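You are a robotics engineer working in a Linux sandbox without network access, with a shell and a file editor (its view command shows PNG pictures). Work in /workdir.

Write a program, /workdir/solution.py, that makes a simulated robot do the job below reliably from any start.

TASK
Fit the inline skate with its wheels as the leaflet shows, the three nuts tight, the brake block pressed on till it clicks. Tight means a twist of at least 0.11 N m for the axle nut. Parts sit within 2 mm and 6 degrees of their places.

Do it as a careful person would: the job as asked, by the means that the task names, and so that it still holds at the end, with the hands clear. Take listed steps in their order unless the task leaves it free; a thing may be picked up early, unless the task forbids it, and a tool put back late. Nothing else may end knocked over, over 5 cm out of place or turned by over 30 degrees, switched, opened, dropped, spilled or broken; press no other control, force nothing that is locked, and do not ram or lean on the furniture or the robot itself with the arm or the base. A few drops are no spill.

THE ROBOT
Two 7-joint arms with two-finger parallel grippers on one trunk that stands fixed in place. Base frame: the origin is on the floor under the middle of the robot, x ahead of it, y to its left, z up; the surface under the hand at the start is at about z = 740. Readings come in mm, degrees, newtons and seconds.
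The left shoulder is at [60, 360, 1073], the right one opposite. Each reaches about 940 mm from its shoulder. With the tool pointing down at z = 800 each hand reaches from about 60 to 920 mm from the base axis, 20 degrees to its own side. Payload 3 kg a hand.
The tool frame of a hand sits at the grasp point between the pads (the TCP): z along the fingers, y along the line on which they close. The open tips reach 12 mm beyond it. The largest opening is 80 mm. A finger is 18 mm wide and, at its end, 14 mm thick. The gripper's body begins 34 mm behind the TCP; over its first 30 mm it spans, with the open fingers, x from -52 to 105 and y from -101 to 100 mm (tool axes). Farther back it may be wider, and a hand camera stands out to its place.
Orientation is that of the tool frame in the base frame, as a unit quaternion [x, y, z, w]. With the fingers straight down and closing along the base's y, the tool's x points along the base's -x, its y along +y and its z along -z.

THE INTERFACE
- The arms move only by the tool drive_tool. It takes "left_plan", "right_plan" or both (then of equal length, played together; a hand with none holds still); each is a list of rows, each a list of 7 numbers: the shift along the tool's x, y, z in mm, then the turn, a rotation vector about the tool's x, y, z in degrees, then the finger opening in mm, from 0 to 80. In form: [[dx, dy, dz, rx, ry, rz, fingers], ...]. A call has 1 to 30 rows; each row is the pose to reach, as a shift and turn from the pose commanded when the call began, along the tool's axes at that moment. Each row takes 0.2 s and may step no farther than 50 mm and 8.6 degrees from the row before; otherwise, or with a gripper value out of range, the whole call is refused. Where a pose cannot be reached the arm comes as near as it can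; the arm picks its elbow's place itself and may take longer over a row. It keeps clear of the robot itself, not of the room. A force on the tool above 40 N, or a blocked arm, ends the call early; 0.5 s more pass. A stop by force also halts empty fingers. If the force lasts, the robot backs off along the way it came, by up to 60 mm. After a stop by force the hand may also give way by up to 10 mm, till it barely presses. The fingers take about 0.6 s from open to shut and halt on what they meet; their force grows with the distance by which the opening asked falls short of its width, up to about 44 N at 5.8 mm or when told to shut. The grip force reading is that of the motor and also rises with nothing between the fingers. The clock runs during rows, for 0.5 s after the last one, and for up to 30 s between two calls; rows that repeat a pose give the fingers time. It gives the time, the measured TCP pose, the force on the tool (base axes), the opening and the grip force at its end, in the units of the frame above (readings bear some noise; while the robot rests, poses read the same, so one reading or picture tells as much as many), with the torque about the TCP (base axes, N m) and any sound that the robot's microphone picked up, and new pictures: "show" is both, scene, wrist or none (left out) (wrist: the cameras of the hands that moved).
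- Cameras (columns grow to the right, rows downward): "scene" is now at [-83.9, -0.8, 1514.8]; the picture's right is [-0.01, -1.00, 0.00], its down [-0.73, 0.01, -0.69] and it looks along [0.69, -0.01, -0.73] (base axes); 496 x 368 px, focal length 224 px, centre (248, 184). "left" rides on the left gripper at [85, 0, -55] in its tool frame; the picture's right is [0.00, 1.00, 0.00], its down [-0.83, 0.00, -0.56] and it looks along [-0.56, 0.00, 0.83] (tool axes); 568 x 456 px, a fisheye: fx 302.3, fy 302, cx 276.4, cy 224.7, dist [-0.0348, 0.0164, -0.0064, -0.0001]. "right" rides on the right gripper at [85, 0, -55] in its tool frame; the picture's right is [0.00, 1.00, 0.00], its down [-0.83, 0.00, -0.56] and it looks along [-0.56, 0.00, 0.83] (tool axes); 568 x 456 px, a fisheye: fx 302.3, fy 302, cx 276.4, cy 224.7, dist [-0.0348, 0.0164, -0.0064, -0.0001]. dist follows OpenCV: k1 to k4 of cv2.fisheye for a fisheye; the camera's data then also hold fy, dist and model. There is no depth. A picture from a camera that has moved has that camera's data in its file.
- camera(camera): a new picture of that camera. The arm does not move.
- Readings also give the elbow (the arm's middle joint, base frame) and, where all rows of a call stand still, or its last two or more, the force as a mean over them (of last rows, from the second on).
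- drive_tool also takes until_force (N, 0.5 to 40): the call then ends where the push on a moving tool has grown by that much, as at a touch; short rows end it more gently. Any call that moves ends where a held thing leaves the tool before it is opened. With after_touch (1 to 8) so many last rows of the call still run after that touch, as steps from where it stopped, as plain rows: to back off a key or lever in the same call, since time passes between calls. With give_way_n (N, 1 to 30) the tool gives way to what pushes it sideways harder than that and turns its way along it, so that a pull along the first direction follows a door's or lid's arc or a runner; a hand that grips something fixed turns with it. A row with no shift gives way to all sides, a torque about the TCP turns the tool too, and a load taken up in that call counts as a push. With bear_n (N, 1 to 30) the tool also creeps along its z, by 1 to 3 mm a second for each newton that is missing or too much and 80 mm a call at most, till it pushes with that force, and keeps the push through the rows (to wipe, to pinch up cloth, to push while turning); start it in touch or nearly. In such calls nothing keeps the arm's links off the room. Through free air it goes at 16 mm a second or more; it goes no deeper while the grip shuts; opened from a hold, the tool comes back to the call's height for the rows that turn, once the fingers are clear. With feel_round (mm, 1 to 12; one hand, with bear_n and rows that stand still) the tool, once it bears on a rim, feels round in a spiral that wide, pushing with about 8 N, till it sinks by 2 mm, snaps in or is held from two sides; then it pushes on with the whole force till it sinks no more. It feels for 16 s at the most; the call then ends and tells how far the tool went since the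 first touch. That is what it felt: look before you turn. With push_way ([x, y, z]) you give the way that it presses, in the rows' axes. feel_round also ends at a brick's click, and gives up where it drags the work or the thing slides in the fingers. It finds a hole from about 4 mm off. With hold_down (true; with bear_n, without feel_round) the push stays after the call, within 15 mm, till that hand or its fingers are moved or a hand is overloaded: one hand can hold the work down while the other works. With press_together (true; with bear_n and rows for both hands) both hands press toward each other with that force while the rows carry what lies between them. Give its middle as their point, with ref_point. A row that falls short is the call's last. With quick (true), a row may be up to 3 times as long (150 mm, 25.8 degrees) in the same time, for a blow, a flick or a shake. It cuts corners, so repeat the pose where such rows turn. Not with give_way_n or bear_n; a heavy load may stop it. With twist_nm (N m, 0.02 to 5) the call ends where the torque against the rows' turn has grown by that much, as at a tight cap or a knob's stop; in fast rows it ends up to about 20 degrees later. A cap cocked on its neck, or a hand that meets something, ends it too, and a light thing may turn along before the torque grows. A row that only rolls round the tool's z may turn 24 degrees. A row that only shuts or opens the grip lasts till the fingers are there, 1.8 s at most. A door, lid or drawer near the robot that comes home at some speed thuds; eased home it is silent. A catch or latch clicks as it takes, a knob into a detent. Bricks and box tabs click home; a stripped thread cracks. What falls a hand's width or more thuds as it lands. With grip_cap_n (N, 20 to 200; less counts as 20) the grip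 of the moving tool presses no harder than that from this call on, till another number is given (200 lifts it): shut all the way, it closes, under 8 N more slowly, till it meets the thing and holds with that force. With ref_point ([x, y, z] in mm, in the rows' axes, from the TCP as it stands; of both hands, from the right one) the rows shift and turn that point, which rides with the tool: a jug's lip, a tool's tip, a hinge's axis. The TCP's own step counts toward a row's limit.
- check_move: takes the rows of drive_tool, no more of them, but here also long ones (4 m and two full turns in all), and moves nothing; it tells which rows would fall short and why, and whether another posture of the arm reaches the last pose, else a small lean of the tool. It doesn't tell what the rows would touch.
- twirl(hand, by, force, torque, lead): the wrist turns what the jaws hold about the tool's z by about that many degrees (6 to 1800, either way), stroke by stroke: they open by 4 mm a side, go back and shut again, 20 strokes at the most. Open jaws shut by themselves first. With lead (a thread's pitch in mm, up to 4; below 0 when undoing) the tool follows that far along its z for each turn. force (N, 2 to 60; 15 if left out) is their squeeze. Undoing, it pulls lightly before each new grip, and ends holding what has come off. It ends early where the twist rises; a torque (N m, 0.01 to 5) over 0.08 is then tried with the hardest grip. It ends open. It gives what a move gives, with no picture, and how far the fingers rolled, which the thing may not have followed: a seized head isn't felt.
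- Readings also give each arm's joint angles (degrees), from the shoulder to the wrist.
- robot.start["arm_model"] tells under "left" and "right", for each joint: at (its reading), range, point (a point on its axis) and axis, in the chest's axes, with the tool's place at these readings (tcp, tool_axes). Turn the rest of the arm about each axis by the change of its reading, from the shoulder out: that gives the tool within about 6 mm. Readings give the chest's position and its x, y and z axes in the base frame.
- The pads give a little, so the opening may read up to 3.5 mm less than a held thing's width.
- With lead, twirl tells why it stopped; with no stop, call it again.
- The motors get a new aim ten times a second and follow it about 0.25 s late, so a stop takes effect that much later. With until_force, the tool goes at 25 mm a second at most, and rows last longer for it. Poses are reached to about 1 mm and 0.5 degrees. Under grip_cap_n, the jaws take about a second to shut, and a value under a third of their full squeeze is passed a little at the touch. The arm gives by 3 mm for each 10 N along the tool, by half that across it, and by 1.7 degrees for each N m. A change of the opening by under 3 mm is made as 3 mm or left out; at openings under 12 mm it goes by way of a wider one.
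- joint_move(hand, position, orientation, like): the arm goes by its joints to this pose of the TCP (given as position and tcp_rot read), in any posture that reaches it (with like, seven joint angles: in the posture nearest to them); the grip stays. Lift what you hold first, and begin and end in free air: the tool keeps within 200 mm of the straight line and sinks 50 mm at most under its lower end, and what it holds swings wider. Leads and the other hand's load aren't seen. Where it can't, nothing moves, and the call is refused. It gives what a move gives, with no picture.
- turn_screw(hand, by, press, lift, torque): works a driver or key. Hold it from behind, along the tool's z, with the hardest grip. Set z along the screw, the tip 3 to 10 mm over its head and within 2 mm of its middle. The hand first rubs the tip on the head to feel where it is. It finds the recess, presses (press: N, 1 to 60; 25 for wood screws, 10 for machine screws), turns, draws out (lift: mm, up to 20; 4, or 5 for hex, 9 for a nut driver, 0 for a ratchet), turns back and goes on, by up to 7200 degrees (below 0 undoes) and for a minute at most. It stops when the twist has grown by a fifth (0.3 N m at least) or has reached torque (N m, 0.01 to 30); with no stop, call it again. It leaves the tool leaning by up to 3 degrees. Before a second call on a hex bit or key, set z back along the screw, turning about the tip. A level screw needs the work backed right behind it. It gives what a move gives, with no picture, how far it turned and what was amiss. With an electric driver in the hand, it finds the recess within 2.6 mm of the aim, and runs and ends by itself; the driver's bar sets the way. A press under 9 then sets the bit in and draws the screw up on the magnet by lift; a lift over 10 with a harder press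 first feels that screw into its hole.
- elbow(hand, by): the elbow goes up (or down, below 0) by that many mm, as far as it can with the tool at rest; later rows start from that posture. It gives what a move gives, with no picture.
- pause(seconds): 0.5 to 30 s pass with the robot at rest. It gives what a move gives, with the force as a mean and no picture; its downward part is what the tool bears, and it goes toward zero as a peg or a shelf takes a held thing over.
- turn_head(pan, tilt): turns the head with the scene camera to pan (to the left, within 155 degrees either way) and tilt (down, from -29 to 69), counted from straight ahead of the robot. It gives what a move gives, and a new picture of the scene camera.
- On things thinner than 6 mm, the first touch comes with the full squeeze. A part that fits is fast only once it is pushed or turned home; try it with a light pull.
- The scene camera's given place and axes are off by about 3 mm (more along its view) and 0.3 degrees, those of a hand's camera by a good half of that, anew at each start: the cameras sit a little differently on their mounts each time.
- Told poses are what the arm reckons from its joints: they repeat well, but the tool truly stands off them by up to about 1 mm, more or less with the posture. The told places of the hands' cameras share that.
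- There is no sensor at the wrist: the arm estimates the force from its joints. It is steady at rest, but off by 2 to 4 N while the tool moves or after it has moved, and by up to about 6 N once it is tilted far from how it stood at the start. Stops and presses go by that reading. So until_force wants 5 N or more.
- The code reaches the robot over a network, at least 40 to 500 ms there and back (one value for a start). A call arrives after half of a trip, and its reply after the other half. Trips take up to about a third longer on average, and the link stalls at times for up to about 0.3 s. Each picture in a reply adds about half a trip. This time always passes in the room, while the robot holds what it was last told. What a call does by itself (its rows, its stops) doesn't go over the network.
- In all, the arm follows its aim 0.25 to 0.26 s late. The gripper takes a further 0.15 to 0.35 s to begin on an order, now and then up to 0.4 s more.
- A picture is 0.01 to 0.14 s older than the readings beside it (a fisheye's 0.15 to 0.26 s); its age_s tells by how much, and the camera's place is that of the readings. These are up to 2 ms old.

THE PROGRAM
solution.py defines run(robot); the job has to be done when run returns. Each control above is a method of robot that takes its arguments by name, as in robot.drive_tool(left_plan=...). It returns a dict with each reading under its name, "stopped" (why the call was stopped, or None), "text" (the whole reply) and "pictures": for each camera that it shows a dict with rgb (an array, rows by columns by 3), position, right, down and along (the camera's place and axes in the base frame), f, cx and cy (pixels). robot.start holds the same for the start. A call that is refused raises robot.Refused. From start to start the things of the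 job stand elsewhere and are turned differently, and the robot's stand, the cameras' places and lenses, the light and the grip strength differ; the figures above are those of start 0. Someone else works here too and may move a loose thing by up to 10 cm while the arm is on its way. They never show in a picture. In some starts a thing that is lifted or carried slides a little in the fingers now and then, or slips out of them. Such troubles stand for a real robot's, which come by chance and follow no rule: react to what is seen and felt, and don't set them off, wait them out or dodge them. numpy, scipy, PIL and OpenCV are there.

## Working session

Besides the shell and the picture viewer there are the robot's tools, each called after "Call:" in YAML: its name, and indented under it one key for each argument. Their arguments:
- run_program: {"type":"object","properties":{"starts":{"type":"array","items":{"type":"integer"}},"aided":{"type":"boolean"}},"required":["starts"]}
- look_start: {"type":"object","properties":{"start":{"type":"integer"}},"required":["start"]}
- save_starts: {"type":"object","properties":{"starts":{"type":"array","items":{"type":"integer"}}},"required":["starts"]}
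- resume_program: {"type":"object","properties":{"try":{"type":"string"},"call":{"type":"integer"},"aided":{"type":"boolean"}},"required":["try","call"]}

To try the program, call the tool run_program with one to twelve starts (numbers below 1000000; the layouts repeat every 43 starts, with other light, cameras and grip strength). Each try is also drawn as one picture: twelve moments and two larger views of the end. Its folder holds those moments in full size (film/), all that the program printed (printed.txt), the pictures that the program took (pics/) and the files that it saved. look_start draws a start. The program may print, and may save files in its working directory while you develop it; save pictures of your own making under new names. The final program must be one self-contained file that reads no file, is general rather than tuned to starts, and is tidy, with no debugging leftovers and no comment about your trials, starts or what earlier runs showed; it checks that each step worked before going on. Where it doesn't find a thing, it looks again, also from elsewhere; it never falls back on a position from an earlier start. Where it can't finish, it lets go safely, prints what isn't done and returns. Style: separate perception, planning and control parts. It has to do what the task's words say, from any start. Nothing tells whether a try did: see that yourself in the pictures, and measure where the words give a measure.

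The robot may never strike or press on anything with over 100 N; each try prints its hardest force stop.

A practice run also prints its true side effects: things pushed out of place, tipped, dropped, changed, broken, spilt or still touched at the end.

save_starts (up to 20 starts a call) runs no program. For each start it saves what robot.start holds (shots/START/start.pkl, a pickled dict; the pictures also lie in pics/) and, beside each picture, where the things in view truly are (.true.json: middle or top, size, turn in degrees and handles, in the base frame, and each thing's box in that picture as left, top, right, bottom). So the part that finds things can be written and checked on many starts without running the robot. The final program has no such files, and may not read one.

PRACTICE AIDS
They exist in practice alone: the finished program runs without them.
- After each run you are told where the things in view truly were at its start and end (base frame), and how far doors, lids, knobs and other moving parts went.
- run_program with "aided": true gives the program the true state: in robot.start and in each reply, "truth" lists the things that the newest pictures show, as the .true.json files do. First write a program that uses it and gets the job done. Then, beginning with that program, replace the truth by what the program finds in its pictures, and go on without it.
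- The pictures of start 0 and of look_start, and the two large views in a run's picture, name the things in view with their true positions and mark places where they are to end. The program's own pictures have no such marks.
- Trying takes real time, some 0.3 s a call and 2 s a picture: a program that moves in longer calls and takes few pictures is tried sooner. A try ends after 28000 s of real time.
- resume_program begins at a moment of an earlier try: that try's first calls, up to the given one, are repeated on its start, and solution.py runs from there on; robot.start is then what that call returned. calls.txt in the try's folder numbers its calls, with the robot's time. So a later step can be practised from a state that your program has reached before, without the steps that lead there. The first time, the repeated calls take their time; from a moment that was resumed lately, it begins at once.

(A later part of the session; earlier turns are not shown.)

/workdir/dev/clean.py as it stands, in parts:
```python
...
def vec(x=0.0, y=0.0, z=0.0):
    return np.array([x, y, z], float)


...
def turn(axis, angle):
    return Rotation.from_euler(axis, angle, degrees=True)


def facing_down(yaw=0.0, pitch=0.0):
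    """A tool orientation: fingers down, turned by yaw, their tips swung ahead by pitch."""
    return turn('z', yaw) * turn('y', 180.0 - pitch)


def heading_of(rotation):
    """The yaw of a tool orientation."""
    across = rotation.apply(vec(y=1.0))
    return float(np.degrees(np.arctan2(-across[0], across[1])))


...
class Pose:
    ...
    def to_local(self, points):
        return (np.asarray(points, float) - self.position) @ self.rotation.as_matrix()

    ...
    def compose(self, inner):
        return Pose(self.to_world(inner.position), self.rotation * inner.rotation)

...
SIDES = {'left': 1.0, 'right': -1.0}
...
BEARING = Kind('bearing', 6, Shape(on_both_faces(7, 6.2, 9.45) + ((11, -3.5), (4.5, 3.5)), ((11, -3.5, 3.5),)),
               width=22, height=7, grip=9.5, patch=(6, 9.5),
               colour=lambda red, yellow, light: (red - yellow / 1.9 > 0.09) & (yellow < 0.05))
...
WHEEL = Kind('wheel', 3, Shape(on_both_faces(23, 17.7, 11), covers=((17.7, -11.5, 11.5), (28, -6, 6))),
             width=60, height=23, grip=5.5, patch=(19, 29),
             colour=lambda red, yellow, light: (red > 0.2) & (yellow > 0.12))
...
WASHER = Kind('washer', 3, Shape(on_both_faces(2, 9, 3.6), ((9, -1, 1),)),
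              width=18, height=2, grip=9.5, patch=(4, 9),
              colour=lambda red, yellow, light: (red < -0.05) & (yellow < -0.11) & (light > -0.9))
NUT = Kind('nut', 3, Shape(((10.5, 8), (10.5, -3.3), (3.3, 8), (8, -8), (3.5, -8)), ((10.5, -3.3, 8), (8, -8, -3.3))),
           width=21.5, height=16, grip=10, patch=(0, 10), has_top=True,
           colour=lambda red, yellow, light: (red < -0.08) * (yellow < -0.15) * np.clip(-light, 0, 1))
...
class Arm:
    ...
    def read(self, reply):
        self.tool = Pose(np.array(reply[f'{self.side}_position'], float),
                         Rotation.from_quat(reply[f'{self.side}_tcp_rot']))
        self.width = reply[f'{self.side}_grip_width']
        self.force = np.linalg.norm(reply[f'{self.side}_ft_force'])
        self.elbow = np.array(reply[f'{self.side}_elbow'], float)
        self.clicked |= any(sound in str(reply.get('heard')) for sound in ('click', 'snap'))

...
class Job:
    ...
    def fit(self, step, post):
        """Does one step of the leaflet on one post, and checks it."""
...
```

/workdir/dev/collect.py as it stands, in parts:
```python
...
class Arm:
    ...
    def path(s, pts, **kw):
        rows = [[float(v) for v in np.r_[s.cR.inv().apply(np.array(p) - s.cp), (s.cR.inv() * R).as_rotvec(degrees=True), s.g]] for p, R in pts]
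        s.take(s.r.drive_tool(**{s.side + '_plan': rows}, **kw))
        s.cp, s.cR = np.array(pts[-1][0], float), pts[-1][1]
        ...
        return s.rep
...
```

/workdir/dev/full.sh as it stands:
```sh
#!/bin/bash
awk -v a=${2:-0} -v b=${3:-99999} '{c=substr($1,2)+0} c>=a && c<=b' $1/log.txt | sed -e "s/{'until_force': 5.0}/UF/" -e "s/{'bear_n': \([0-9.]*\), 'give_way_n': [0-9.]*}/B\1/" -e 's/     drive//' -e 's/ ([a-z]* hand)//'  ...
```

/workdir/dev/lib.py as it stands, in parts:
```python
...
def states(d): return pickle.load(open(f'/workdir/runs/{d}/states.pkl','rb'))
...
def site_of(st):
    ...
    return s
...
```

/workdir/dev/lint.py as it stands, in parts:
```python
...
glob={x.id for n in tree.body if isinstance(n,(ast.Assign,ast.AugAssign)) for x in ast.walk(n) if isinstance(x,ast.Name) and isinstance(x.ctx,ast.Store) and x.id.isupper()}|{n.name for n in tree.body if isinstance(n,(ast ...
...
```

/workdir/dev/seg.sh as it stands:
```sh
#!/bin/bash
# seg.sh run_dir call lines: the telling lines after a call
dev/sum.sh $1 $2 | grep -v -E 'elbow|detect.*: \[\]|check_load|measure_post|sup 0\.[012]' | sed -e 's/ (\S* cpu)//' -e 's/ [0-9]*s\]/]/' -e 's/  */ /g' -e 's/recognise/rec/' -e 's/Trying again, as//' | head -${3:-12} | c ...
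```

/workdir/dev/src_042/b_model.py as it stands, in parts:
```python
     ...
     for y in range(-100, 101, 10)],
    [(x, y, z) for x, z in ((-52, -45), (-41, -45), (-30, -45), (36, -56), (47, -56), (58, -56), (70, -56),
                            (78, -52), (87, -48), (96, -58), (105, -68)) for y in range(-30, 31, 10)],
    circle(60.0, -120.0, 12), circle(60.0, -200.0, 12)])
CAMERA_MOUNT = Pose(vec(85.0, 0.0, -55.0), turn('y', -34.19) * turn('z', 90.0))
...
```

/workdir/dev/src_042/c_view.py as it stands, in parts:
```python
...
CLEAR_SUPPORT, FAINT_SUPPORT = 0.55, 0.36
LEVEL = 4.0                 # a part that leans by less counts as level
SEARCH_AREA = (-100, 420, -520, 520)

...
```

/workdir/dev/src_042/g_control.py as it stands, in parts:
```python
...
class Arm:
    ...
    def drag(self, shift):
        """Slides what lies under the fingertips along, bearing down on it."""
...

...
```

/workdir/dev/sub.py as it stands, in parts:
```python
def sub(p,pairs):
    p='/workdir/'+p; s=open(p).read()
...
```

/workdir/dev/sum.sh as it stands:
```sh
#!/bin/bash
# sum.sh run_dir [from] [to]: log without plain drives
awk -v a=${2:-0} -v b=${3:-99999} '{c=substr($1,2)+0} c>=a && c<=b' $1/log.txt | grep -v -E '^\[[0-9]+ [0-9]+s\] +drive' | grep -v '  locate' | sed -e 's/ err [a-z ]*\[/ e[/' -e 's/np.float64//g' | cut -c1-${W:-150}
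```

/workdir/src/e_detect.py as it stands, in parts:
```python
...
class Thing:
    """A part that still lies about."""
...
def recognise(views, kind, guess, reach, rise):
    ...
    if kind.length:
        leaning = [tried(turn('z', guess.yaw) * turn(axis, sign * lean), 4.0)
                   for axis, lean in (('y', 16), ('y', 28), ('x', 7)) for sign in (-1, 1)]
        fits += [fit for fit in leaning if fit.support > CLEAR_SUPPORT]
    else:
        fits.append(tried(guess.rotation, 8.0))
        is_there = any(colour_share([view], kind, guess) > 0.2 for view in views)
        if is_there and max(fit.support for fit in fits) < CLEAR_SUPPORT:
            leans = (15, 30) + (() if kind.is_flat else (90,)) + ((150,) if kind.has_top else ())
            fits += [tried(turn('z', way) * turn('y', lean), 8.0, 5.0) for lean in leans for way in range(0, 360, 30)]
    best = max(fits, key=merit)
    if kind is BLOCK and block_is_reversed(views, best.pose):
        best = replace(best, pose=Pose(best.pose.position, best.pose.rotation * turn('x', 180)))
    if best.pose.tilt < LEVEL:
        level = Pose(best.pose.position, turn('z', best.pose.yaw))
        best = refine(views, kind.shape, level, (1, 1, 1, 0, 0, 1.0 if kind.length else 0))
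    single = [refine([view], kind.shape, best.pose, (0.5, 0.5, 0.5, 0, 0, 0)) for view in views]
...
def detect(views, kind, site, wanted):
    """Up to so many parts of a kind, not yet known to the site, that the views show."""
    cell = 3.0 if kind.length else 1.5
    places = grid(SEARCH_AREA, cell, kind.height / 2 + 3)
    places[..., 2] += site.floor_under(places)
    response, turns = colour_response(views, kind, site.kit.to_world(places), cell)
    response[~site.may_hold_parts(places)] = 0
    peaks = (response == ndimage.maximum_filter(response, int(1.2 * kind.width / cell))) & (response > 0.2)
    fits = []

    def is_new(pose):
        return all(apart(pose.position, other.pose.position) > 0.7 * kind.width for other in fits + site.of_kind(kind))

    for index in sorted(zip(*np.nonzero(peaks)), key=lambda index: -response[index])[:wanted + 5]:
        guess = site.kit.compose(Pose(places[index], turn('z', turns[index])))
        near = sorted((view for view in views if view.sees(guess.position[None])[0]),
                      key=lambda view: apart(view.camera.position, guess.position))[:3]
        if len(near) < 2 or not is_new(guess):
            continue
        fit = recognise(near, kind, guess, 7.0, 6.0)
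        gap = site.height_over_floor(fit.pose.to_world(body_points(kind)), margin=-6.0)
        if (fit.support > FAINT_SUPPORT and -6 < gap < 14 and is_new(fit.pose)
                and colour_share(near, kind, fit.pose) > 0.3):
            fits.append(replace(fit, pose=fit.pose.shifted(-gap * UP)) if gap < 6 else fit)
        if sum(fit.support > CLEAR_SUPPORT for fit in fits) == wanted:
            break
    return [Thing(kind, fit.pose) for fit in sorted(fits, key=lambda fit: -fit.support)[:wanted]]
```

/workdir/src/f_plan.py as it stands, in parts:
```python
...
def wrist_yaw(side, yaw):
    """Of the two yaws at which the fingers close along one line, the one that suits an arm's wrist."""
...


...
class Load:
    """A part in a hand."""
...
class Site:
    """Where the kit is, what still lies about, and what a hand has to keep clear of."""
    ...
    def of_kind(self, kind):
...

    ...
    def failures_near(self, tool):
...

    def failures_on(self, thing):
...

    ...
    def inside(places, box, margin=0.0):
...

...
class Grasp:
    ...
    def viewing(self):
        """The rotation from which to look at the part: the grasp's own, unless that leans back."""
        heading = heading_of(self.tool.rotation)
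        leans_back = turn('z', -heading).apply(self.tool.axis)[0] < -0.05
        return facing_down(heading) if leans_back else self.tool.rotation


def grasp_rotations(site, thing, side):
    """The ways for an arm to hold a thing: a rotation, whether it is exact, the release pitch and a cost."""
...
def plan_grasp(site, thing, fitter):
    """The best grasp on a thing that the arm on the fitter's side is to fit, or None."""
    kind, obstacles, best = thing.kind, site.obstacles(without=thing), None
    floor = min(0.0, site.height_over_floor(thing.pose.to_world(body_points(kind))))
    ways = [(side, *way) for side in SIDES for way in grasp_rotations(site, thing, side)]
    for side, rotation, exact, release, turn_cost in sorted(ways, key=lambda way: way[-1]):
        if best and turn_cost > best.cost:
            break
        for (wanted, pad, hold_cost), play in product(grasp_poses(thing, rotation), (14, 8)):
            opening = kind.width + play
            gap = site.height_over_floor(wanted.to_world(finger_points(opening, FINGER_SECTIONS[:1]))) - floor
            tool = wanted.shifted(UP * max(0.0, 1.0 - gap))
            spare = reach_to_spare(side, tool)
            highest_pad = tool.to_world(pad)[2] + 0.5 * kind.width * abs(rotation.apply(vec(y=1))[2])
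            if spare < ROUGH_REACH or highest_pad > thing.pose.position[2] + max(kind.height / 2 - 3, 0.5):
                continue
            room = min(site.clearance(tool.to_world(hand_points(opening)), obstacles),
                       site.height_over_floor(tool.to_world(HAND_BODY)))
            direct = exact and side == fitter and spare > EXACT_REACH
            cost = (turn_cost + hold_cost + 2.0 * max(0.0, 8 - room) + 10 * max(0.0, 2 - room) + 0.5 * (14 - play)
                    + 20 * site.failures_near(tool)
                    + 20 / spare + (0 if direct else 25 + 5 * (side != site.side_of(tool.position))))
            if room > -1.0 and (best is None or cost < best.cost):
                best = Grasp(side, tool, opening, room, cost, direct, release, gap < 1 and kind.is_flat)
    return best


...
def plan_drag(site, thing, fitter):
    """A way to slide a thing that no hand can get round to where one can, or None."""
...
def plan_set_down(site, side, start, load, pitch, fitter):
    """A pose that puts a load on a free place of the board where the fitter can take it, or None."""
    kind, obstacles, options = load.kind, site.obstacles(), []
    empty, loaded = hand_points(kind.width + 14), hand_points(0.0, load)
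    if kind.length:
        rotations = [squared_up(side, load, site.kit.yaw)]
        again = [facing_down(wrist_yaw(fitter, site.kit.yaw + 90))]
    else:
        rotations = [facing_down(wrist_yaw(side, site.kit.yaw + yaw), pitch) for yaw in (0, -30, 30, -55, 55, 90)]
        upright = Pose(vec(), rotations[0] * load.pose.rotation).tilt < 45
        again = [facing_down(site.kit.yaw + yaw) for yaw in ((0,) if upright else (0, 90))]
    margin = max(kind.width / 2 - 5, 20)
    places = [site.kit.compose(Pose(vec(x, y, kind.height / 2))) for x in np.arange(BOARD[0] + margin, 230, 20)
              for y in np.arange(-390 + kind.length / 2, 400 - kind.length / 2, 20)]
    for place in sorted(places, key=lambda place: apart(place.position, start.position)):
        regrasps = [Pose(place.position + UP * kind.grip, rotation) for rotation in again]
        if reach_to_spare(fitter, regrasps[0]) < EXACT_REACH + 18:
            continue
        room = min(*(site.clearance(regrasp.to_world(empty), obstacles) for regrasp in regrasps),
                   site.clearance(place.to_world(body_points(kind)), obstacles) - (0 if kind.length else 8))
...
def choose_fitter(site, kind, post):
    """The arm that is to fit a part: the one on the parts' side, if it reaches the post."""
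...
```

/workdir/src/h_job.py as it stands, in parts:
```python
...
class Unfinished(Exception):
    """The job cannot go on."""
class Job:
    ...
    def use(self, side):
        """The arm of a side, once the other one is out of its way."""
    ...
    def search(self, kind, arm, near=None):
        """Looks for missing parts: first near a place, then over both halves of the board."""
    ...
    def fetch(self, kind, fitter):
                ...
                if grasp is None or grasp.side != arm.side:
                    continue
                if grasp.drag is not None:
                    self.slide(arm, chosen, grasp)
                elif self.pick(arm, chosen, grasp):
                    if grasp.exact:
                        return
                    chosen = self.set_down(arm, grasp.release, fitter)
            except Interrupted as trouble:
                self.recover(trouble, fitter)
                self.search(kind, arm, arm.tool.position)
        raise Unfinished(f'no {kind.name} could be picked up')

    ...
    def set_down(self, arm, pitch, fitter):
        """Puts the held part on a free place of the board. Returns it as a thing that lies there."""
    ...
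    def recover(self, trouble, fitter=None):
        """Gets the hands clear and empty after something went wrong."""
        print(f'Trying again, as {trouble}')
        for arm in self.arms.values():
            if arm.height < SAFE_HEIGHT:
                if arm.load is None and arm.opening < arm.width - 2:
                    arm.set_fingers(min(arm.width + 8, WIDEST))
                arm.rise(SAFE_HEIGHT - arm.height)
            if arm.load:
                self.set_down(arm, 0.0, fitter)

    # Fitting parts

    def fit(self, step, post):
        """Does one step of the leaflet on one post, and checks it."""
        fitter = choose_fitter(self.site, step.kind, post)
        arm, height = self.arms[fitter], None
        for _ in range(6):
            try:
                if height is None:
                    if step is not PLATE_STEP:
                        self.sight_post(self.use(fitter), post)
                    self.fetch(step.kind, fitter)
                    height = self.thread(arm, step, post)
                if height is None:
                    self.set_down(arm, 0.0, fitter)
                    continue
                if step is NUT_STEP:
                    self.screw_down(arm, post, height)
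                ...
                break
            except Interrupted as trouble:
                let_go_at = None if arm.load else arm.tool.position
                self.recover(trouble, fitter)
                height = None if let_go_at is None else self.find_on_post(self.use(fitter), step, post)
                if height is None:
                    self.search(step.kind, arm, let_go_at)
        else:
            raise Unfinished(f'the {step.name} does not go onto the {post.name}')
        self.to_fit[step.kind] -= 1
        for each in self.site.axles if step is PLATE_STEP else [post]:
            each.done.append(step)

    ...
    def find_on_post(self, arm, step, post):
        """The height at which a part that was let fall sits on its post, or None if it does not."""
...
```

```bash
cd /workdir && python3 - <<'EOF'
import glob,re
for f in sorted(glob.glob('runs/043_*/log.txt')):
    L=open(f).read().split('\n'); s=f.split('/')[-2][9:]
    for i in [i for i,l in enumerate(L) if '] DROP' in l]:
        j=next((k for k in range(i,len(L)) if '=====' in L[k]),len(L)); seg=L[i:j]
        bad=[re.sub(r'^\[.*?\] ','',l)[:4] for l in seg if 'LEFT' in l or 'FAIL' in l]
        npick=sum(' pick ' in l and 'ok=False' in l for l in seg); nsl=sum('] slide ' in l for l in seg)
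        if bad or npick+nsl>2:
            T=[re.sub(r' +',' ',l.split('TRUE')[1]) for l in seg if 'TRUE' in l]
            print(s,re.match(r'\[(\d+)',L[i]).group(1),bad,'miss',npick,'slides',nsl,'noplan',sum('NOPLAN' in l for l in seg),'det',sum('detect' in l and '[(' in l for l in seg),T[:1],len(T))
EOF
```

```text
433 807 ['LEFT'] miss 2 slides 2 noplan 2 det 4 [' 11 bearing [ 65.6 -90.8 2.7] tilt 180'] 2
433 1443 ['FAIL'] miss 0 slides 0 noplan 7 det 19 [' 17 nut [101.7 -9.8 82.7] tilt 1'] 6
435 502 ['LEFT'] miss 0 slides 0 noplan 0 det 5 [' 8 wheel [ 62.4 -89.7 27.5] tilt 69'] 1
435 1195 ['FAIL'] miss 17 slides 2 noplan 0 det 3 [' 15 nut [ 84.5 -185.6 7.5] tilt 0'] 4
437 877 ['LEFT'] miss 0 slides 0 noplan 2 det 2 [' 11 bearing [ 52.6 -146.6 9.6] tilt 90'] 2
437 1311 [] miss 6 slides 0 noplan 0 det 1 [' 15 nut [ 42.5 -123.6 7.6] tilt 0'] 2
437 1478 [] miss 3 slides 0 noplan 0 det 1 [' 16 nut [103.1 -9.4 82.6] tilt 1'] 3
438 66 ['FAIL', 'LEFT'] miss 0 slides 0 noplan 0 det 1 [' 1 bearing [101. -9.1 62.5] tilt 15'] 1
438 357 ['FAIL'] miss 0 slides 0 noplan 0 det 0 [' 4 spacer [65. -5.1 5.5] tilt 90'] 1
438 564 ['FAIL'] miss 0 slides 0 noplan 0 det 1 [' 7 wheel [ 27. -11.1 20.5] tilt 148'] 4
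440 65 ['LEFT'] miss 0 slides 0 noplan 0 det 0 [' 1 bearing [ 78.7 -10.3 39.9] tilt 10'] 1
440 518 ['FAIL'] miss 0 slides 0 noplan 0 det 1 [' 7 wheel [ 42.6 -50.2 15.9] tilt 14'] 2
440 776 ['FAIL'] miss 14 slides 2 noplan 0 det 7 [' 10 bearing [39.7 12.8 7.9] tilt 30'] 7
440 1073 [] miss 8 slides 2 noplan 0 det 5 [' 11 bearing [41.7 28.8 6.9] tilt 22'] 7
447 285 ['LEFT'] miss 2 slides 2 noplan 1 det 8 [' 4 spacer [ 21.2 -12.7 5.9] tilt 90'] 1
449 692 [] miss 0 slides 5 noplan 0 det 8 [' 10 bearing [ 22.8 -13.3 2.9] tilt 0'] 3
449 1151 ['LEFT'] miss 0 slides 0 noplan 1 det 3 [' 13 washer [64.8 5.7 0.9] tilt 0'] 1
449 1430 ['LEFT'] miss 1 slides 1 noplan 1 det 8 [' 16 nut [ 43.7 -127.3 7.9] tilt 0'] 3
455 656 ['FAIL'] miss 0 slides 0 noplan 3 det 12 [' 9 wheel [61.4 70.7 27.4] tilt 67'] 1
455 1310 ['FAIL'] miss 0 slides 0 noplan 6 det 20 [' 12 bearing [24.5 80.8 10.4] tilt 110'] 2
458 1372 ['LEFT'] miss 1 slides 1 noplan 1 det 5 [' 17 nut [101.9 -11.1 82.8] tilt 1'] 3
```

```bash
cd /workdir && export W=125; echo 435; dev/seg.sh runs/043_start435 1195 200 | grep -v -E 'rec |find_on' | head -16; echo 437; dev/seg.sh runs/043_start437 1311 200 | grep -v -E 'rec |find_on' | head -12; echo 440;  dev/seg.sh runs/043_start440 776 200 | grep -v -E 'find_on' | head -14; echo 449; dev/seg.sh runs/043_start449 1430 200 | grep -v -E 'find_on' | head -18; echo 449w; dev/seg.sh runs/043_start449 1151 200 | grep -v -E 'find_on' | head -10
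```

```text
435
[1195] DROP 15 nut middle axle short 31 moving
[1195] PRINT  the test let it fall
[1197] TRUE 15 nut [ 84.5 -185.6 7.5] tilt 0
[1197] TRUE 15 nut [ 32.2 -16.7 7.5] tilt 180
[1207] detect nut wanted 1: [([31.9, -17.3, 8.0], 180)] 
[1225] PRINT  the right arm does not get to its place
[1237] pick nut right ok=False h15 t18 open 36 exact False rel -50 cost 86.5 room 6.1 
[1255] pick nut right ok=False h-0 t32 open 36 exact False rel -50 cost 87.0 room 2.6 
[1272] pick nut right ok=False h30 t32 open 36 exact False rel -50 cost 95.1 room 4.9 
[1282] pick nut right ok=False h-0 t18 open 36 exact False rel -50 cost 97.1 room 1.8 
[1303] TRUE 15 nut [ 40.2 -14.7 7.5] tilt 180
[1307] detect nut wanted 1: [([40.0, -16.0, 8.0], 180)]
[1307] slide nut from [ 31.8 -17.3 8.2] tilt 180 by [20. -0.03 0. ] h-0 t18
[1324] pick nut right ok=False h15 t18 open 36 exact False rel -50 cost 85.5 room 6.8 
[1334] pick nut right ok=False h-0 t32 open 36 exact False rel -50 cost 80.8 room 5.7 
[1344] pick nut right ok=False h15 t32 open 36 exact False rel -50 cost 88.6 room 9.9 
437
[1311] DROP 15 nut middle axle short 115 still
[1311] PRINT  the test let it fall
[1314] TRUE 15 nut [ 42.5 -123.6 7.6] tilt 0
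[1324] detect nut wanted 1: [([43.1, -124.0, 8.0], 0)] 
[1339] pick nut right ok=False h30 t0 open 36 exact True rel 0 cost 25.1 room 1.0 
[1353] pick nut right ok=False h15 t10 open 36 exact False rel 10 cost 26.6 room 9.4 
[1367] pick nut right ok=False h-0 t18 open 36 exact False rel 18 cost 26.9 room 14.4 
[1381] pick nut right ok=False h45 t10 open 36 exact False rel 10 cost 27.5 room 9.4 
[1395] pick nut right ok=False h30 t18 open 36 exact False rel 18 cost 27.8 room 16.6 
[1406] pick nut right ok=False h15 t25 open 36 exact False rel 25 cost 28.0 room 16.6 
[1419] pick nut right ok=True h-15 t25 open 36 exact False rel 25 cost 28.0 room 11.0 
[1419] plan_set_down [ 9.6 -150. 17.3] h-0 t25 
440
[776] DROP 10 bearing middle axle short 22 moving
[776] PRINT  the test let it fall
[779] TRUE 10 bearing [39.7 12.8 7.9] tilt 30
[779] TRUE 10 bearing [43.7 -1.2 2.9] tilt 180
[790] rec bearing views 3 [39.7 12.6 9.2] tilt 29.1 sup 0.62 n 105 e[ 0. -0.2 1.3] tilt 30
[790] detect bearing wanted 1: [([39.7, 12.6, 8.4], 29)]
[801] rec bearing views 2 [39.5 12.5 8.8] tilt 29.4 sup 0.62 n 115 e[-0.2 -0.3 0.9] tilt 30 
[806] pick bearing right ok=False h0 t18 open 36 exact False rel 18 cost 96.9 room 8.0 
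[811] rec bearing views 2 [40.4 12.6 8.2] tilt 29.2 sup 0.75 n 106 e[ 0.7 -0.2 0.3] tilt 30 
[819] pick bearing right ok=False h0 t32 open 36 exact False rel 32 cost 102.1 room 6.1 
[824] rec bearing views 2 [39.6 12.8 8.5] tilt 29.1 sup 0.75 n 119 e[-0.1 0. 0.6] tilt 30 
[829] pick bearing right ok=False h-15 t10 open 36 exact False rel 10 cost 103.2 room 4.7 
[834] rec bearing views 2 [40.4 12.8 8. ] tilt 28.6 sup 0.65 n 111 e[-0.3 0. 0.1] tilt 30 
[842] TRUE 10 bearing [46.7 9.8 2.9] tilt 0
449
[1430] DROP 16 nut toe axle short 37 still
[1430] PRINT  the test let it fall
[1434] TRUE 16 nut [ 43.7 -127.3 7.9] tilt 0
[1434] TRUE 16 nut [101.8 -10.3 82.9] tilt 1
[1448] rec nut views 3 [ 43.1 -126.7 7.1] tilt 0.0 sup 0.61 n 84 e[-0.6 0.6 -0.8] tilt 0 
[1448] detect nut wanted 1: [([43.1, -126.7, 8.0], 0)] 
[1461] rec nut views 2 [ 43. -126.7 8. ] tilt 0.0 sup 0.76 n 87 e[-0.7 0.6 0.1] tilt 0 
[1465] pick nut right ok=False h15 t0 open 36 exact True rel 0 cost 24.5 room 2.0 
[1473] rec nut views 2 [ 43. -126.4 8.4] tilt 0.0 sup 0.58 n 105 e[-0.7 0.9 0.5] tilt 0 
[1482] TRUE 16 nut [ 51.7 -123.3 10.9] tilt 60
[1488] rec nut views 3 [ 51.7 -123.5 10.7] tilt 16.6 sup 0.45 n 84 e[-0.1 -0.2 -0.2] tilt 60
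[1488] rec nut views 2 [101.5 158.3 11.2] tilt 180.0 sup 0.36 n 60 
[1488] rec nut views 3 [195.4 115.2 8. ] tilt 39.2 sup 0.38 n 80 
[1488] detect nut wanted 1: [([51.7, -123.5, 10.7], 17)]
[1488] slide nut from [ 43.1 -126.3 8.2] tilt 0 by [20. 0.01 0. ] h15 t18
[1495] rec nut views 2 [ 52.4 -123.7 11. ] tilt 29.4 sup 0.35 n 87 e[ 0.6 -0.4 0.1] tilt 60
[1499] rec nut views 3 [ 51.9 -123.8 8.8] tilt 180.0 sup 0.30 n 166 e[ 0.2 -0.5 -2.1] tilt 60
[1511] rec nut views 3 [ 52.7 -123. 8.7] tilt 15.5 sup 0.44 n 82 e[ 1. 0.3 -2.2] tilt 60
449w
[1151] DROP 13 washer middle axle short 27 still
[1151] PRINT  the test let it fall
[1154] TRUE 13 washer [64.8 5.7 0.9] tilt 0
[1164] rec washer views 3 [65.1 5.4 0.8] tilt 0.0 sup 0.80 n 66 e[ 0.3 -0.3 -0.1] tilt 0 
[1164] detect washer wanted 1: [([65.1, 5.4, 1.0], 0)] 
[1180] rec washer views 3 [64.7 5.8 1.1] tilt 0.0 sup 0.74 n 66 e[-0.1 0.1 0.2] tilt 0 
[1180] detect washer wanted 1: [([64.7, 5.8, 1.0], 0)] 
[1191] rec washer views 3 [109.8 151. 4.4] tilt 0.0 sup 0.31 n 61 
[1199] rec washer views 3 [302.7 -48.9 -11.3] tilt 40.5 sup 0.47 n 60 
[1199] detect washer wanted 1: [([302.7, -48.9, -5.4], 41)]
```

```bash
cd /workdir && f(){ for c in "${@:2}"; do dev/full.sh runs/043_start$1 $((c-3)) $c | grep -v pick | sed -e 's/  */ /g' | cut -c1-110; echo; done; }; f 437 1339 1353 1367 1395 1419; f 435 1237 1344;  f 449 1465; f 440 806
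```

```text
[1336 1977s] r 3 [ 686.5 -163.7 787.9] h29.9 t0.2 w 35.5 F [ 0. -1. 0.] e13 
[1337 1978s] r 3 [ 686.2 -163.8 789. ] h30.0 t0.3 w 35.5 F [-0. 0. 0.] e13 
[1338 1980s] r 11 UF [ 686.5 -163.6 785. ] h30.0 t0.2 w 35.5 F [0. 0. 0.] e13 row 4: TOUCH 
[1339 1981s] r 2 [ 685.9 -164.4 818.2] h29.5 t0.1 w 35.5 F [ 1. -0. -1.] e12 

[1350 1996s] r 3 [ 684.4 -165.1 789.3] h14.8 t10.1 w 35.5 F [ 0. -2. 0.] e9 
[1351 1997s] r 3 [ 684.5 -164.6 789.2] h14.8 t10.1 w 35.5 F [-0. -0. -0.] e9 
[1352 1999s] r 11 UF [ 685.2 -164.7 784.9] h14.8 t10.1 w 35.5 F [-0. -0. 1.] e9 row 5: TOUCH 
[1353 2000s] r 2 [ 684.9 -165.4 819.1] h14.8 t10.1 w 35.5 F [-1. 1. 0.] e8 

[1364 2015s] r 3 [ 683.3 -164.1 790.1] h-0.1 t17.9 w 35.5 F [ 0. -1. 0.] e1 
[1365 2016s] r 3 [ 682.9 -164.3 790.2] h-0.3 t17.9 w 35.5 F [ 1. -0. -1.] e1 
[1366 2018s] r 12 UF [ 682.8 -164.5 782.5] h-0.3 t17.9 w 35.5 F [-0. -1. 1.] e1 row 7: TOUCH 
[1367 2019s] r 2 [ 682.4 -164.6 817.8] h-0.3 t17.9 w 35.5 F [ 0. -1. 0.] e2 

[1392 2054s] r 3 [ 684.3 -166. 790.1] h29.8 t17.6 w 35.5 F [ 1. -0. -0.] e11 
[1393 2056s] r 3 [ 683.5 -165.7 789.4] h29.8 t18.1 w 35.5 F [-0. -2. 1.] e11 
[1394 2057s] r 12 UF [ 683.2 -166. 786.5] h29.8 t18.1 w 35.5 F [-0. -1. 2.] e11 row 5: TOUCH 
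[1395 2058s] r 2 [ 682.6 -165.9 821.6] h29.8 t18.2 w 35.5 F [ 0. -2. 1.] e11 

[1416 2090s] r 12 UF [ 682.3 -162.5 769.5] h-15.2 t25.0 w 35.5 F [ 1. -1. 0.] e16 
[1417 2092s] r 2 [ 682.3 -162.5 769.5] h-15.2 t25.0 w 20.7 F [ 2. -1. 1.] e16 
[1418 2093s] r 5 [ 681.9 -162.5 809.6] h-15.2 t25.1 w 20.7 F [-0. -0. -1.] e15 
[1419 2093s] check_load views 1 load [-1. 0.04 10.73] tilt 0.1 yaw 0.0 w 20.7 err axle nut [1.2 0.1 0.3] tilt 
[1419 2093s] plan_set_down [ 9.6 -150. 17.3] h-0 t25 

[1234 1896s] r 2 [624.9 -7.9 790.6] h14.7 t18.0 w 35.4 F [ 2. -0. -0.] e15 
[1235 1897s] r 3 [624.9 -8.6 791.7] h15.2 t18.0 w 35.4 F [1. 1. 0.] e15 
[1236 1898s] r 13 UF [624.7 -8.4 789.2] h15.2 t18.0 w 35.4 F [2. 0. 1.] e15 row 3: TOUCH 
[1237 1900s] r 2 [624.4 -8.7 828.4] h15.2 t18.0 w 35.4 F [ 3. -1. 1.] e14 

[1341 2201s] r 2 [635.6 -4.9 791. ] h15.0 t31.9 w 35.9 F [ 2. -1. -1.] e11 
[1342 2202s] r 3 [636.4 -5.8 791.4] h14.9 t32.4 w 35.9 F [ 1. -1. -0.] e12 
[1343 2203s] r 13 UF [636.3 -5.4 790.4] h14.9 t32.4 w 35.9 F [ 2. -1. -1.] e12 row 3: TOUCH 
[1344 2204s] r 2 [635.7 -6.5 828.7] h14.9 t32.4 w 35.9 F [ 2. -2. 1.] e10 

[1462 2386s] r 3 [ 533.5 -217.6 788.4] h14.9 t0.3 w 35.3 F [-1. -0. -1.] e21 
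[1463 2387s] r 2 [ 533.5 -217.5 788.5] h14.9 t0.3 w 35.3 F [-1. -0. -1.] e21 
[1464 2390s] r 11 UF [ 534.1 -218.1 772.8] h15.1 t0.6 w 35.3 F [-1. -1. -2.] e33 row 11: TOUCH 
[1465 2391s] r 2 [ 533.7 -217.7 805.8] h14.9 t0.4 w 35.3 F [-0. -0. -1.] e34 

[803 1264s] r 2 [633.4 -76.7 791.7] h0.2 t18.1 w 35.9 F [ 3. -1. 2.] e11 
[804 1265s] r 3 [633.1 -77. 791.3] h0.1 t18.1 w 35.9 F [ 2. -0. 0.] e11 
[805 1268s] r 14 UF [632.8 -77.2 772.7] h0.1 t18.1 w 35.9 F [-0. -2. 2.] e11 row 11: TOUCH 
[806 1269s] r 2 [633.2 -77.3 811.5] h0.1 t18.1 w 35.9 F [ 2. -2. -1.] e11 
```

```bash
cd /workdir && export W=120; echo 437; dev/seg.sh runs/043_start437 877 100 | grep -v -E 'find_on|PRINT' | head -9; echo 455;  dev/seg.sh runs/043_start455 656 100 | grep -v -E 'find_on|PRINT' | head -7; echo 435; dev/seg.sh runs/043_start435 502 100 | grep -v -E 'find_on|PRINT' | head -7; echo 433; dev/seg.sh runs/043_start433 807 200 | grep -v -E 'find_on|PRINT|rec ' | head -12; echo 447; dev/seg.sh runs/043_start447 285 200 | grep -v -E 'find_on|PRINT|rec ' | head -12; grep -h NOPLAN runs/043_start449/log.txt | cut -c1-80
```

```text
437
[877] DROP 11 bearing toe axle short 36 still
[880] TRUE 11 bearing [ 52.6 -146.6 9.6] tilt 90
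[890] rec bearing views 3 [178.6 118.4 7.8] tilt 86.1 sup 0.37 n 85 
[890] rec bearing views 3 [206.6 146.2 12.9] tilt 37.2 sup 0.43 n 78 
[890] rec bearing views 3 [107.6 166.1 11. ] tilt 36.2 sup 0.45 n 86 
[890] rec bearing views 2 [ -81.7 -328.1 1.6] tilt 79.4 sup 0.46 n 43 
[890] detect bearing wanted 1: [([-81.7, -328.1, -0.5], 79)]
[912] rec bearing views 2 [ 53.2 -145.9 9.9] tilt 89.1 sup 0.65 n 58 e[0.6 0.7 0.3] tilt 90
[912] rec bearing views 2 [ -80.6 -479.3 8.4] tilt 77.9 sup 0.59 n 43 
455
[656] DROP 9 wheel heel axle short 41 moving
[658] TRUE 9 wheel [61.4 70.7 27.4] tilt 67
[668] rec wheel views 3 [ 108. -122.7 20.5] tilt 13.1 sup 0.40 n 68 
[668] detect wheel wanted 1: [([108.0, -122.7, 17.9], 13)]
[672] NOPLAN wheel [ 108. -122.7 17.9] tilt 13
[678] rec wheel views 3 [66.3 69. 39.1] tilt 83.9 sup 0.49 n 98 e[ 4.9 -1.8 11.7] tilt 67
[678] detect wheel wanted 1: [([66.3, 69.0, 39.1], 84)]
435
[502] DROP 8 wheel toe axle short 30 still
[504] TRUE 8 wheel [ 62.4 -89.7 27.5] tilt 69
[514] rec wheel views 3 [ 69.5 -90.4 25.5] tilt 89.3 sup 0.37 n 134 e[ 7.1 -0.7 -2. ] tilt 69
[514] detect wheel wanted 1: [([69.5, -90.4, 30.1], 89)]
[522] rec wheel views 2 [ 65.1 -87.6 17. ] tilt 13.6 sup 0.31 n 111 e[ 2.8 2. -10.5] tilt 69
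[532] rec wheel views 3 [ 69.6 -90.3 25.4] tilt 89.6 sup 0.33 n 134 e[ 7.2 -0.6 -2.1] tilt 69
[540] rec wheel views 2 [ 82.8 -95.5 31.7] tilt 88.5 sup 0.34 n 53 
433
[807] DROP 11 bearing toe axle short 40 moving
[810] TRUE 11 bearing [ 65.6 -90.8 2.7] tilt 180
[820] detect bearing wanted 1: [([65.1, -91.0, 3.5], 0)] 
[837] pick bearing right ok=False h0 t32 open 36 exact False rel 32 cost 83.1 room -0.6 
[852] detect bearing wanted 1: [([65.1, -90.9, 3.5], 0)] 
[852] slide bearing from [ 65.1 -90.6 3.6] tilt 0 by [-10.02 17.31 0. ] h0 t32 
[865] pick bearing right ok=False h0 t32 open 36 exact False rel 32 cost 107.7 room -0.9 
[879] detect bearing wanted 1: [([-87.5, -316.1, -0.5], 78)]
[879] slide bearing from [ 65.4 -90.6 3.2] tilt 0 by [-10.02 17.31 0. ] h15 t32
[915] detect bearing wanted 1: [([224.7, -97.5, 9.5], 38)]
[915] NOPLAN bearing [224.7 -97.5 9.5] tilt 38
[927] pick bearing left ok=True h0 t0 open 36 exact False rel 0 cost 1025.1 room 11.5 
447
[285] DROP 4 spacer middle axle short 25 still
[288] TRUE 4 spacer [ 21.2 -12.7 5.9] tilt 90
[298] detect spacer wanted 1: [([22.1, -12.7, 6.8], 86)]
[318] pick spacer right ok=False h8 t12 open 21 exact False rel 32 cost 95.8 room -0.0 
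[330] detect spacer wanted 1: [([21.6, -13.2, 6.7], 87)]
[353] detect spacer wanted 1: [([21.6, -13.0, 6.7], 88)]
[353] slide spacer from [ 20.5 -13. 6.9] tilt 84 by [20. -0.01 0. ] h-0 t18
[369] pick spacer right ok=False h9 t0 open 21 exact False rel 32 cost 93.9 room 0.6 
[393] detect spacer wanted 1: [([21.5, -13.0, 6.5], 89)]
[393] slide spacer from [ 21.5 -13.2 4.5] tilt 34 by [20. -0.01 0. ] h-0 t32
[408] detect spacer wanted 1: [([-89.8, -59.8, -5.0], 84)]
[445] detect spacer wanted 1: [([-88.5, -167.0, -4.9], 83)]
[1199 2010s] NOPLAN washer [302.7 -48.9  -5.4] tilt 41
[1599 2702s] NOPLAN nut [331.7 454.1  -0.8] tilt 87
```

```bash
cd /workdir && cat > /tmp/e4.py <<'EOF'
exec(open('/workdir/dev/sub.py').read())
sub('src/c_view.py',[('SEARCH_AREA = (-100, 420, -520, 520)','SEARCH_AREA = (-75, 420, -520, 520)')])
sub('src/e_detect.py',[
('''            leans = (15, 30) + (() if kind.is_flat else (90,)) + ((150,) if kind.has_top else ())''',
 '''            leans = (15, 30) + (() if kind.is_flat else (65, 90)) + ((150,) if kind.has_top else ())'''),
('''        if (fit.support > FAINT_SUPPORT and -6 < gap < 14 and is_new(fit.pose)
                and colour_share''','''        if (fit.support > FAINT_SUPPORT and -6 < gap < 14 and is_new(fit.pose)
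                and site.inside(site.kit.to_local(fit.pose.position), SEARCH_AREA)
                and colour_share'''),
])
sub('src/f_plan.py',[
('''    ways = [(side, *way) for side in SIDES for way in grasp_rotations(site, thing, side)]
''','''    caution = 1 + site.failures_on(thing)
    ways = [(side, *way) for side in SIDES for way in grasp_rotations(site, thing, side)]
'''),
('''            cost = (turn_cost + hold_cost + 2.0 * max(0.0, 8 - room) + 10 * max(0.0, 2 - room) + 0.5 * (14 - play)
                    + 20 * site.failures_near(tool)
''','''            cost = (turn_cost + hold_cost + 0.5 * (14 - play) + 20 * site.failures_near(tool)
                    + caution * (2.0 * max(0.0, 8 - room) + 10 * max(0.0, 2 - room))
'''),
('''        upright = Pose(vec(), rotations[0] * load.pose.rotation).tilt < 45
        again = [facing_down(site.kit.yaw + yaw) for yaw in ((0,) if upright else (0, 90))]
''','''        is_awkward = abs(pitch) > 35 or Pose(vec(), rotations[0] * load.pose.rotation).tilt > 45
        again = [facing_down(site.kit.yaw + yaw) for yaw in ((0, 90) if is_awkward else (0,))]
'''),
])
EOF
python3 /tmp/e4.py; dev/build.sh; python3 dev/lint.py; cat > /tmp/t1.py <<'EOF'
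exec(open('/workdir/dev/lib.py').read())
def st(run,call): return site_of([s for s in states(run) if s['call']<=call][-1])
def show(g): return g and '%s h%.0f t%.0f open %.0f room %.1f cost %.0f rel %.0f drag %s'%(g.side,heading_of(g.tool.rotation),180-g.tool.tilt,g.opening,g.room,g.cost,g.release,g.drag)
for run,call,kind,p,R in [('043_start455',656,WHEEL,(61.4,70.7,27.4),turn('y',-67)),('043_start435',502,WHEEL,(62.4,-89.7,27.5),turn('y',-69)),('043_start435',502,WHEEL,(62.4,-89.7,27.5),turn('y',69)),
    ('043_start449',1151,WASHER,(64.8,5.7,0.9),turn('y',0)),('043_start458',1372,NUT,(60,-134,10),turn('y',62)),('043_start433',807,BEARING,(65.6,-90.8,3.5),turn('y',0))]:
    s=st(run,call); th=Thing(kind,s.kit.compose(Pose(vec(*p),R))); s.things.append(th); t=time.time()
    print(run,kind.name,'|',show(plan_grasp(s,th,'right')),'|',show(plan_drag(s,th,'right')),'%.0fs'%(time.time()-t))
# the steep set-down
s=st('043_start433',1443)
for start in ((42,100,60),(42,-100,60),(100,-300,60)):
  for side in SIDES:
    load=Load(NUT,Pose(vec(0,0,5),facing_down(0,-50).inv()),20.5)
    tool=plan_set_down(s,side,s.kit.compose(Pose(vec(*start))),load,-50,'right'); print(side,start,tool and (s.kit.to_local(tool.position).round(),round(heading_of(tool.rotation))))
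EOF
python3 /tmp/t1.py; grep -h -A3 -E '^\[150[0-7] ' runs/043_start433/log.txt | grep -E 'pick|plan_set' | sort -u | cut -c1-130
```

```text
1874 /workdir/solution.py
043_start455 wheel | left h0 t18 open 74 room 7.8 cost 26 rel -49 drag None | left h0 t0 open 74 room 21.6 cost 220 rel 0 drag [-0.05 20.    0.  ] 2s
043_start435 wheel | right h-0 t18 open 74 room 6.8 cost 29 rel -50 drag None | right h-0 t0 open 74 room 20.9 cost 220 rel 0 drag [-5.15 19.33  0.  ] 2s
043_start435 wheel | right h-0 t18 open 74 room 6.8 cost 56 rel 32 drag None | right h-0 t0 open 74 room 20.9 cost 220 rel 0 drag [ 0.03 20.    0.  ] 3s
043_start449 washer | None | right h165 t38 open 32 room 2.5 cost 220 rel 0 drag [-14.15  14.13   0.  ] 4s
043_start458 nut | right h8 t18 open 36 room 6.0 cost 54 rel 32 drag None | right h60 t18 open 36 room 7.9 cost 220 rel 0 drag [20.    0.01  0.  ] 3s
043_start433 bearing | None | right h0 t32 open 36 room -1.8 cost 220 rel 0 drag [-10.02  17.31   0.  ] 5s
left (42, 100, 60) (array([-23., 193.,  14.]), 55)
right (42, 100, 60) (array([ -25., -186.,   14.]), 90)
left (42, -100, 60) (array([-23., 193.,  14.]), 55)
right (42, -100, 60) (array([ -25., -186.,   14.]), 90)
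left (100, -300, 60) (array([-23., 193.,  14.]), 55)
right (100, -300, 60) (array([  97., -313.,   14.]), -55)
[1505 2349s] pick nut left ok=True h-82 t25 open 36 exact False rel -50 cost 37.1 room 7.6 
[1505 2349s] plan_set_down [ -1.2 150.7  18.3] h0 t50 
```

```bash
cd /workdir && dev/full.sh runs/043_start449 1164 1176 | sed -e 's/  */ /g' | cut -c1-130 | head -16; echo; dev/full.sh runs/043_start433 835 837 | sed -e 's/  */ /g' | cut -c1-130 | head -3;  dev/full.sh runs/043_start433 843 847 | sed -e 's/  */ /g' | cut -c1-130; grep -h 'does not get\|met something' runs/043_*/log.txt | wc -l;  grep -h 'does not get\|met something' runs/041_*/log.txt | wc -l
```

```text
[1164 1943s] recognise washer views 3 [65.1 5.4 0.8] tilt 0.0 sup 0.80 n 66 err axle washer [ 0.3 -0.3 -0.1] tilt 0 
[1164 1943s] detect washer wanted 1: [([65.1, 5.4, 1.0], 0)] 
[1165 1945s] l 4 [ 617.3 -137.6 877.9] h0.2 t0.0 w 79.7 F [-2. 0. 2.] e8 
[1167 1946s] l 4 [617.1 -61.9 877.4] h0.1 t0.0 w 79.7 F [-3. 1. 3.] e6 
[1168 1946s] measure_post middle axle views 2 reach 4 sup 0.51 tip [102.1 -10.4 80.4] 
[1169 1954s] l 16 [429. 480.3 999.2] h0.2 t0.0 w 79.7 F [-1. 1. 2.] e6 
[1170 1960s] r 23 [ 505.2 -116. 808.7] h164.9 t0.1 w 32.1 F [-2. -0. -1.] e2 
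[1172 1961s] r 4 [550.5 -84.4 809.5] h164.9 t0.1 w 32.1 F [-1. -1. -0.] e2 
[1173 1961s] recognise washer views 2 [65.7 8.7 3.1] tilt 0.0 sup 0.00 n 0 err axle washer [0.9 3. 2.2] tilt 0 (1.5s cpu)
[1174 1964s] r 2 [550.6 -84.8 845.5] h164.8 t0.1 w 32.1 F [-1. -0. -0.] e2 
[1175 1970s] r 26 [550.1 -84.6 901.9] h0.1 t15.1 w 79.7 F [-1. -0. -1.] e10 

[835 1307s] r 3 [ 659.8 -130.6 825.9] h0.1 t31.9 w 36.1 F [0. 0. 2.] e9 
[836 1311s] r 30 UF [ 659.3 -130.4 794.1] h0.2 t31.9 w 36.1 F [ 1. -0. 1.] e13 row 19: TOUCH 
[837 1312s] r 3 [ 659.8 -131.2 867.2] h0.1 t31.9 w 36.1 F [ 0. -1. 1.] e5 
[843 1332s] r 3 [ 655. -130.7 828.4] h0.1 t31.9 w 0.0 F [ 0. -2. -1.] e10 
[844 1333s] r 2 [ 654.9 -130.7 828.3] h0.2 t31.9 w 0.0 F [ 0. -2. -1.] e10 
[845 1335s] r 30 UF [ 654.6 -130.9 814.5] h0.2 t31.9 w 0.0 F [ 2. -1. 1.] e12 row 9: TOUCH 
[846 1336s] r 2 [ 654.7 -130.7 844.7] h0.2 t31.9 w 0.0 F [ 2. -1. -0.] e9 
[847 1338s] r 8 [ 640.9 -113.4 902.2] h0.1 t15.3 w 80.1 F [ 2. -1. 0.] e11 
3
0
```

```bash
cd /workdir && cat > /tmp/e5.py <<'EOF'
exec(open('/workdir/dev/sub.py').read())
sub('src/a_head.py',[
('''    [(x, y, z) for x, z in ((-52, -45), (-41, -45), (-30, -45), (36, -56), (47, -56), (58, -56), (70, -56),
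                            (78, -52), (87, -48), (96, -58), (105, -68)) for y in range(-30, 31, 10)],
''','''    [(x, y, z) for x, z in ((-52, -105), (-52, -90), (-52, -75), (-52, -60), (-52, -45), (-41, -45), (-30, -45),
                            (36, -56), (47, -56), (58, -56), (70, -56), (78, -52), (87, -48), (96, -58), (105, -68))
     for y in range(-30, 31, 10)],
''')])
sub('src/f_plan.py',[
('''        """The rotation from which to look at the part: the grasp's own, unless that leans back."""''',
 '''        """The rotation from which to look at the part: the grasp's own, unless that leans back or is for a drag."""'''),
('''        return facing_down(heading) if leans_back else self.tool.rotation''',
 '''        return facing_down(wrist_yaw(self.side, heading)) if leans_back or self.drag is not None else self.tool.rotation''')])
sub('src/h_job.py',[
('''                self.set_down(arm, 0.0, fitter)

    # Fitting parts''','''                self.set_down(arm, 0.0, fitter or arm.side)

    # Fitting parts'''),
('''        arm, height = self.arms[fitter], None
        for _ in range(6):
            try:
                if height is None:
''','''        arm, height, trouble, let_go_at = self.arms[fitter], None, None, None
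        for _ in range(7):
            try:
                if trouble:
                    self.recover(trouble, fitter)
                    height = None if let_go_at is None else self.find_on_post(self.use(fitter), step, post)
                    if height is None:
                        self.search(step.kind, arm, let_go_at)
                    trouble = None
                if height is None:
'''),
(('''            except Interrupted as trouble:
                let_go_at = None if arm.load''','''        else:
            raise Unfinished(f'the {step.name} does not go'''),'''            except Interrupted as interruption:
                if not trouble:
                    let_go_at = None if arm.load else arm.tool.position
                trouble = interruption
'''),
])
EOF
python3 /tmp/e5.py; dev/build.sh; python3 dev/lint.py; sed -n '/    def fit(self/,/each.done.append/p' solution.py; cat > /tmp/t2.py <<'EOF'
# nominal plans, old against new
import importlib.util,subprocess
subprocess.run('cd /workdir/dev/src_041 && cat a_head.py b_model.py c_view.py d_cal.py e_detect.py f_plan.py g_control.py h_job.py > /tmp/old.py',shell=True)
exec(open('/workdir/dev/lib.py').read())
sys.path.insert(0,'/tmp'); import old, clean as new
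def site(m,st):
    up=lambda t:m.Pose(np.array(t[0]),Rotation.from_quat(t[1])); steps={s.name:s for s in vars(m).values() if isinstance(s,m.Step)}; kinds={s.kind.name:s.kind for s in steps.values()}
    s=m.Site(up(st['kit'])); s.things=[m.Thing(kinds[k],up(p)) for k,p in st['things']]
    for p,(tip,done) in zip(s.axles+[s.stud],st['posts']): p.tip,p.done=up(tip),[steps[n] for n in done]
    s.leaflet,s.leaflet_play=up(st['leaflet'][0]),st['leaflet'][1]
    return s,steps
n=d=0
for run in sorted(glob.glob('/workdir/runs/041_*')):
    for st in states(os.path.basename(run))[::3]:
        res=[]
        for m in (old,new):
            s,steps=site(m,st); step=steps[st['to_do'][0][0]]; post=next(p for p in s.axles+[s.stud] if p.name==st['to_do'][0][1]); f=m.choose_fitter(s,step.kind,post)
            res.append([m.plan_grasp(s,t,f) for t in s.of_kind(step.kind)[:3]])
        for a,b in zip(*res):
            n+=1
            if (a is None)!=(b is None) or a and (a.side!=b.side or not np.allclose(a.tool.position,b.tool.position,atol=.5) or abs(a.cost-b.cost)>.5):
                d+=1; print(run[-3:],step.name,[g and (g.side,round(g.cost,1),round(heading_of(g.tool.rotation)),round(180-g.tool.tilt),g.exact) for g in (a,b)])
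print(n,d)
EOF
timeout 500 python3 /tmp/t2.py | tail -15
```

```text
1874 /workdir/solution.py
    def fit(self, step, post):
        """Does one step of the leaflet on one post, and checks it."""
        fitter = choose_fitter(self.site, step.kind, post)
        arm, height = self.arms[fitter], None
        for _ in range(6):
            try:
                if height is None:
                    if step is not PLATE_STEP:
                        self.sight_post(self.use(fitter), post)
                    self.fetch(step.kind, fitter)
                    height = self.thread(arm, step, post)
                if height is None:
                    self.set_down(arm, 0.0, fitter)
                    continue
                if step is NUT_STEP:
                    self.screw_down(arm, post, height)
                elif step.tight or height - step.seat > SEATED:
                    self.push_home(arm, step, post, height)
                break
            except Interrupted as trouble:
                let_go_at = None if arm.load else arm.tool.position
                self.recover(trouble, fitter)
                height = None if let_go_at is None else self.find_on_post(self.use(fitter), step, post)
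                if height is None:
                    self.search(step.kind, arm, let_go_at)
        else:
            raise Unfinished(f'the {step.name} does not go onto the {post.name}')
        self.to_fit[step.kind] -= 1
        for each in self.site.axles if step is PLATE_STEP else [post]:
            each.done.append(step)
327 wheel [('right', np.float64(2.8), 90, 0, np.True_), ('right', np.float64(1.5), 45, 0, np.True_)]
330 lower bearing [('left', np.float64(25.1), 0, 0, False), ('right', np.float64(13.6), 0, 0, np.True_)]
330 wheel [('right', np.float64(3.4), 60, 0, np.True_), ('right', np.float64(2.5), -30, 0, np.True_)]
394 lower bearing [('left', np.float64(25.1), 0, 0, False), ('right', np.float64(14.0), 15, 0, np.True_)]
179 4Traceback (most recent call last):
  File "/tmp/e5.py", line 2, in <module>
    sub('src/a_head.py',[
    ~~~^^^^^^^^^^^^^^^^^^
    ('''    [(x, y, z) for x, z in ((-52, -45), (-41, -45), (-30, -45), (36, -56), (47, -56), (58, -56), (70, -56),
    ^^^^^^^^^^^^^^^^^^^^^^^^^^^^^^^^^^^^^^^^^^^^^^^^^^^^^^^^^^^^^^^^^^^^^^^^^^^^^^^^^^^^^^^^^^^^^^^^^^^^^^^^^^^^^^^
    ...<3 lines>...
         for y in range(-30, 31, 10)],
         ^^^^^^^^^^^^^^^^^^^^^^^^^^^^^
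    ''')])
    ^^^^^^
  File "<string>", line 5, in sub
AssertionError: ('/workdir/src/a_head.py', '    [(x, y, z) for x, z in ((-52, -45), (-41, -45), (-30, -4', 0)
```

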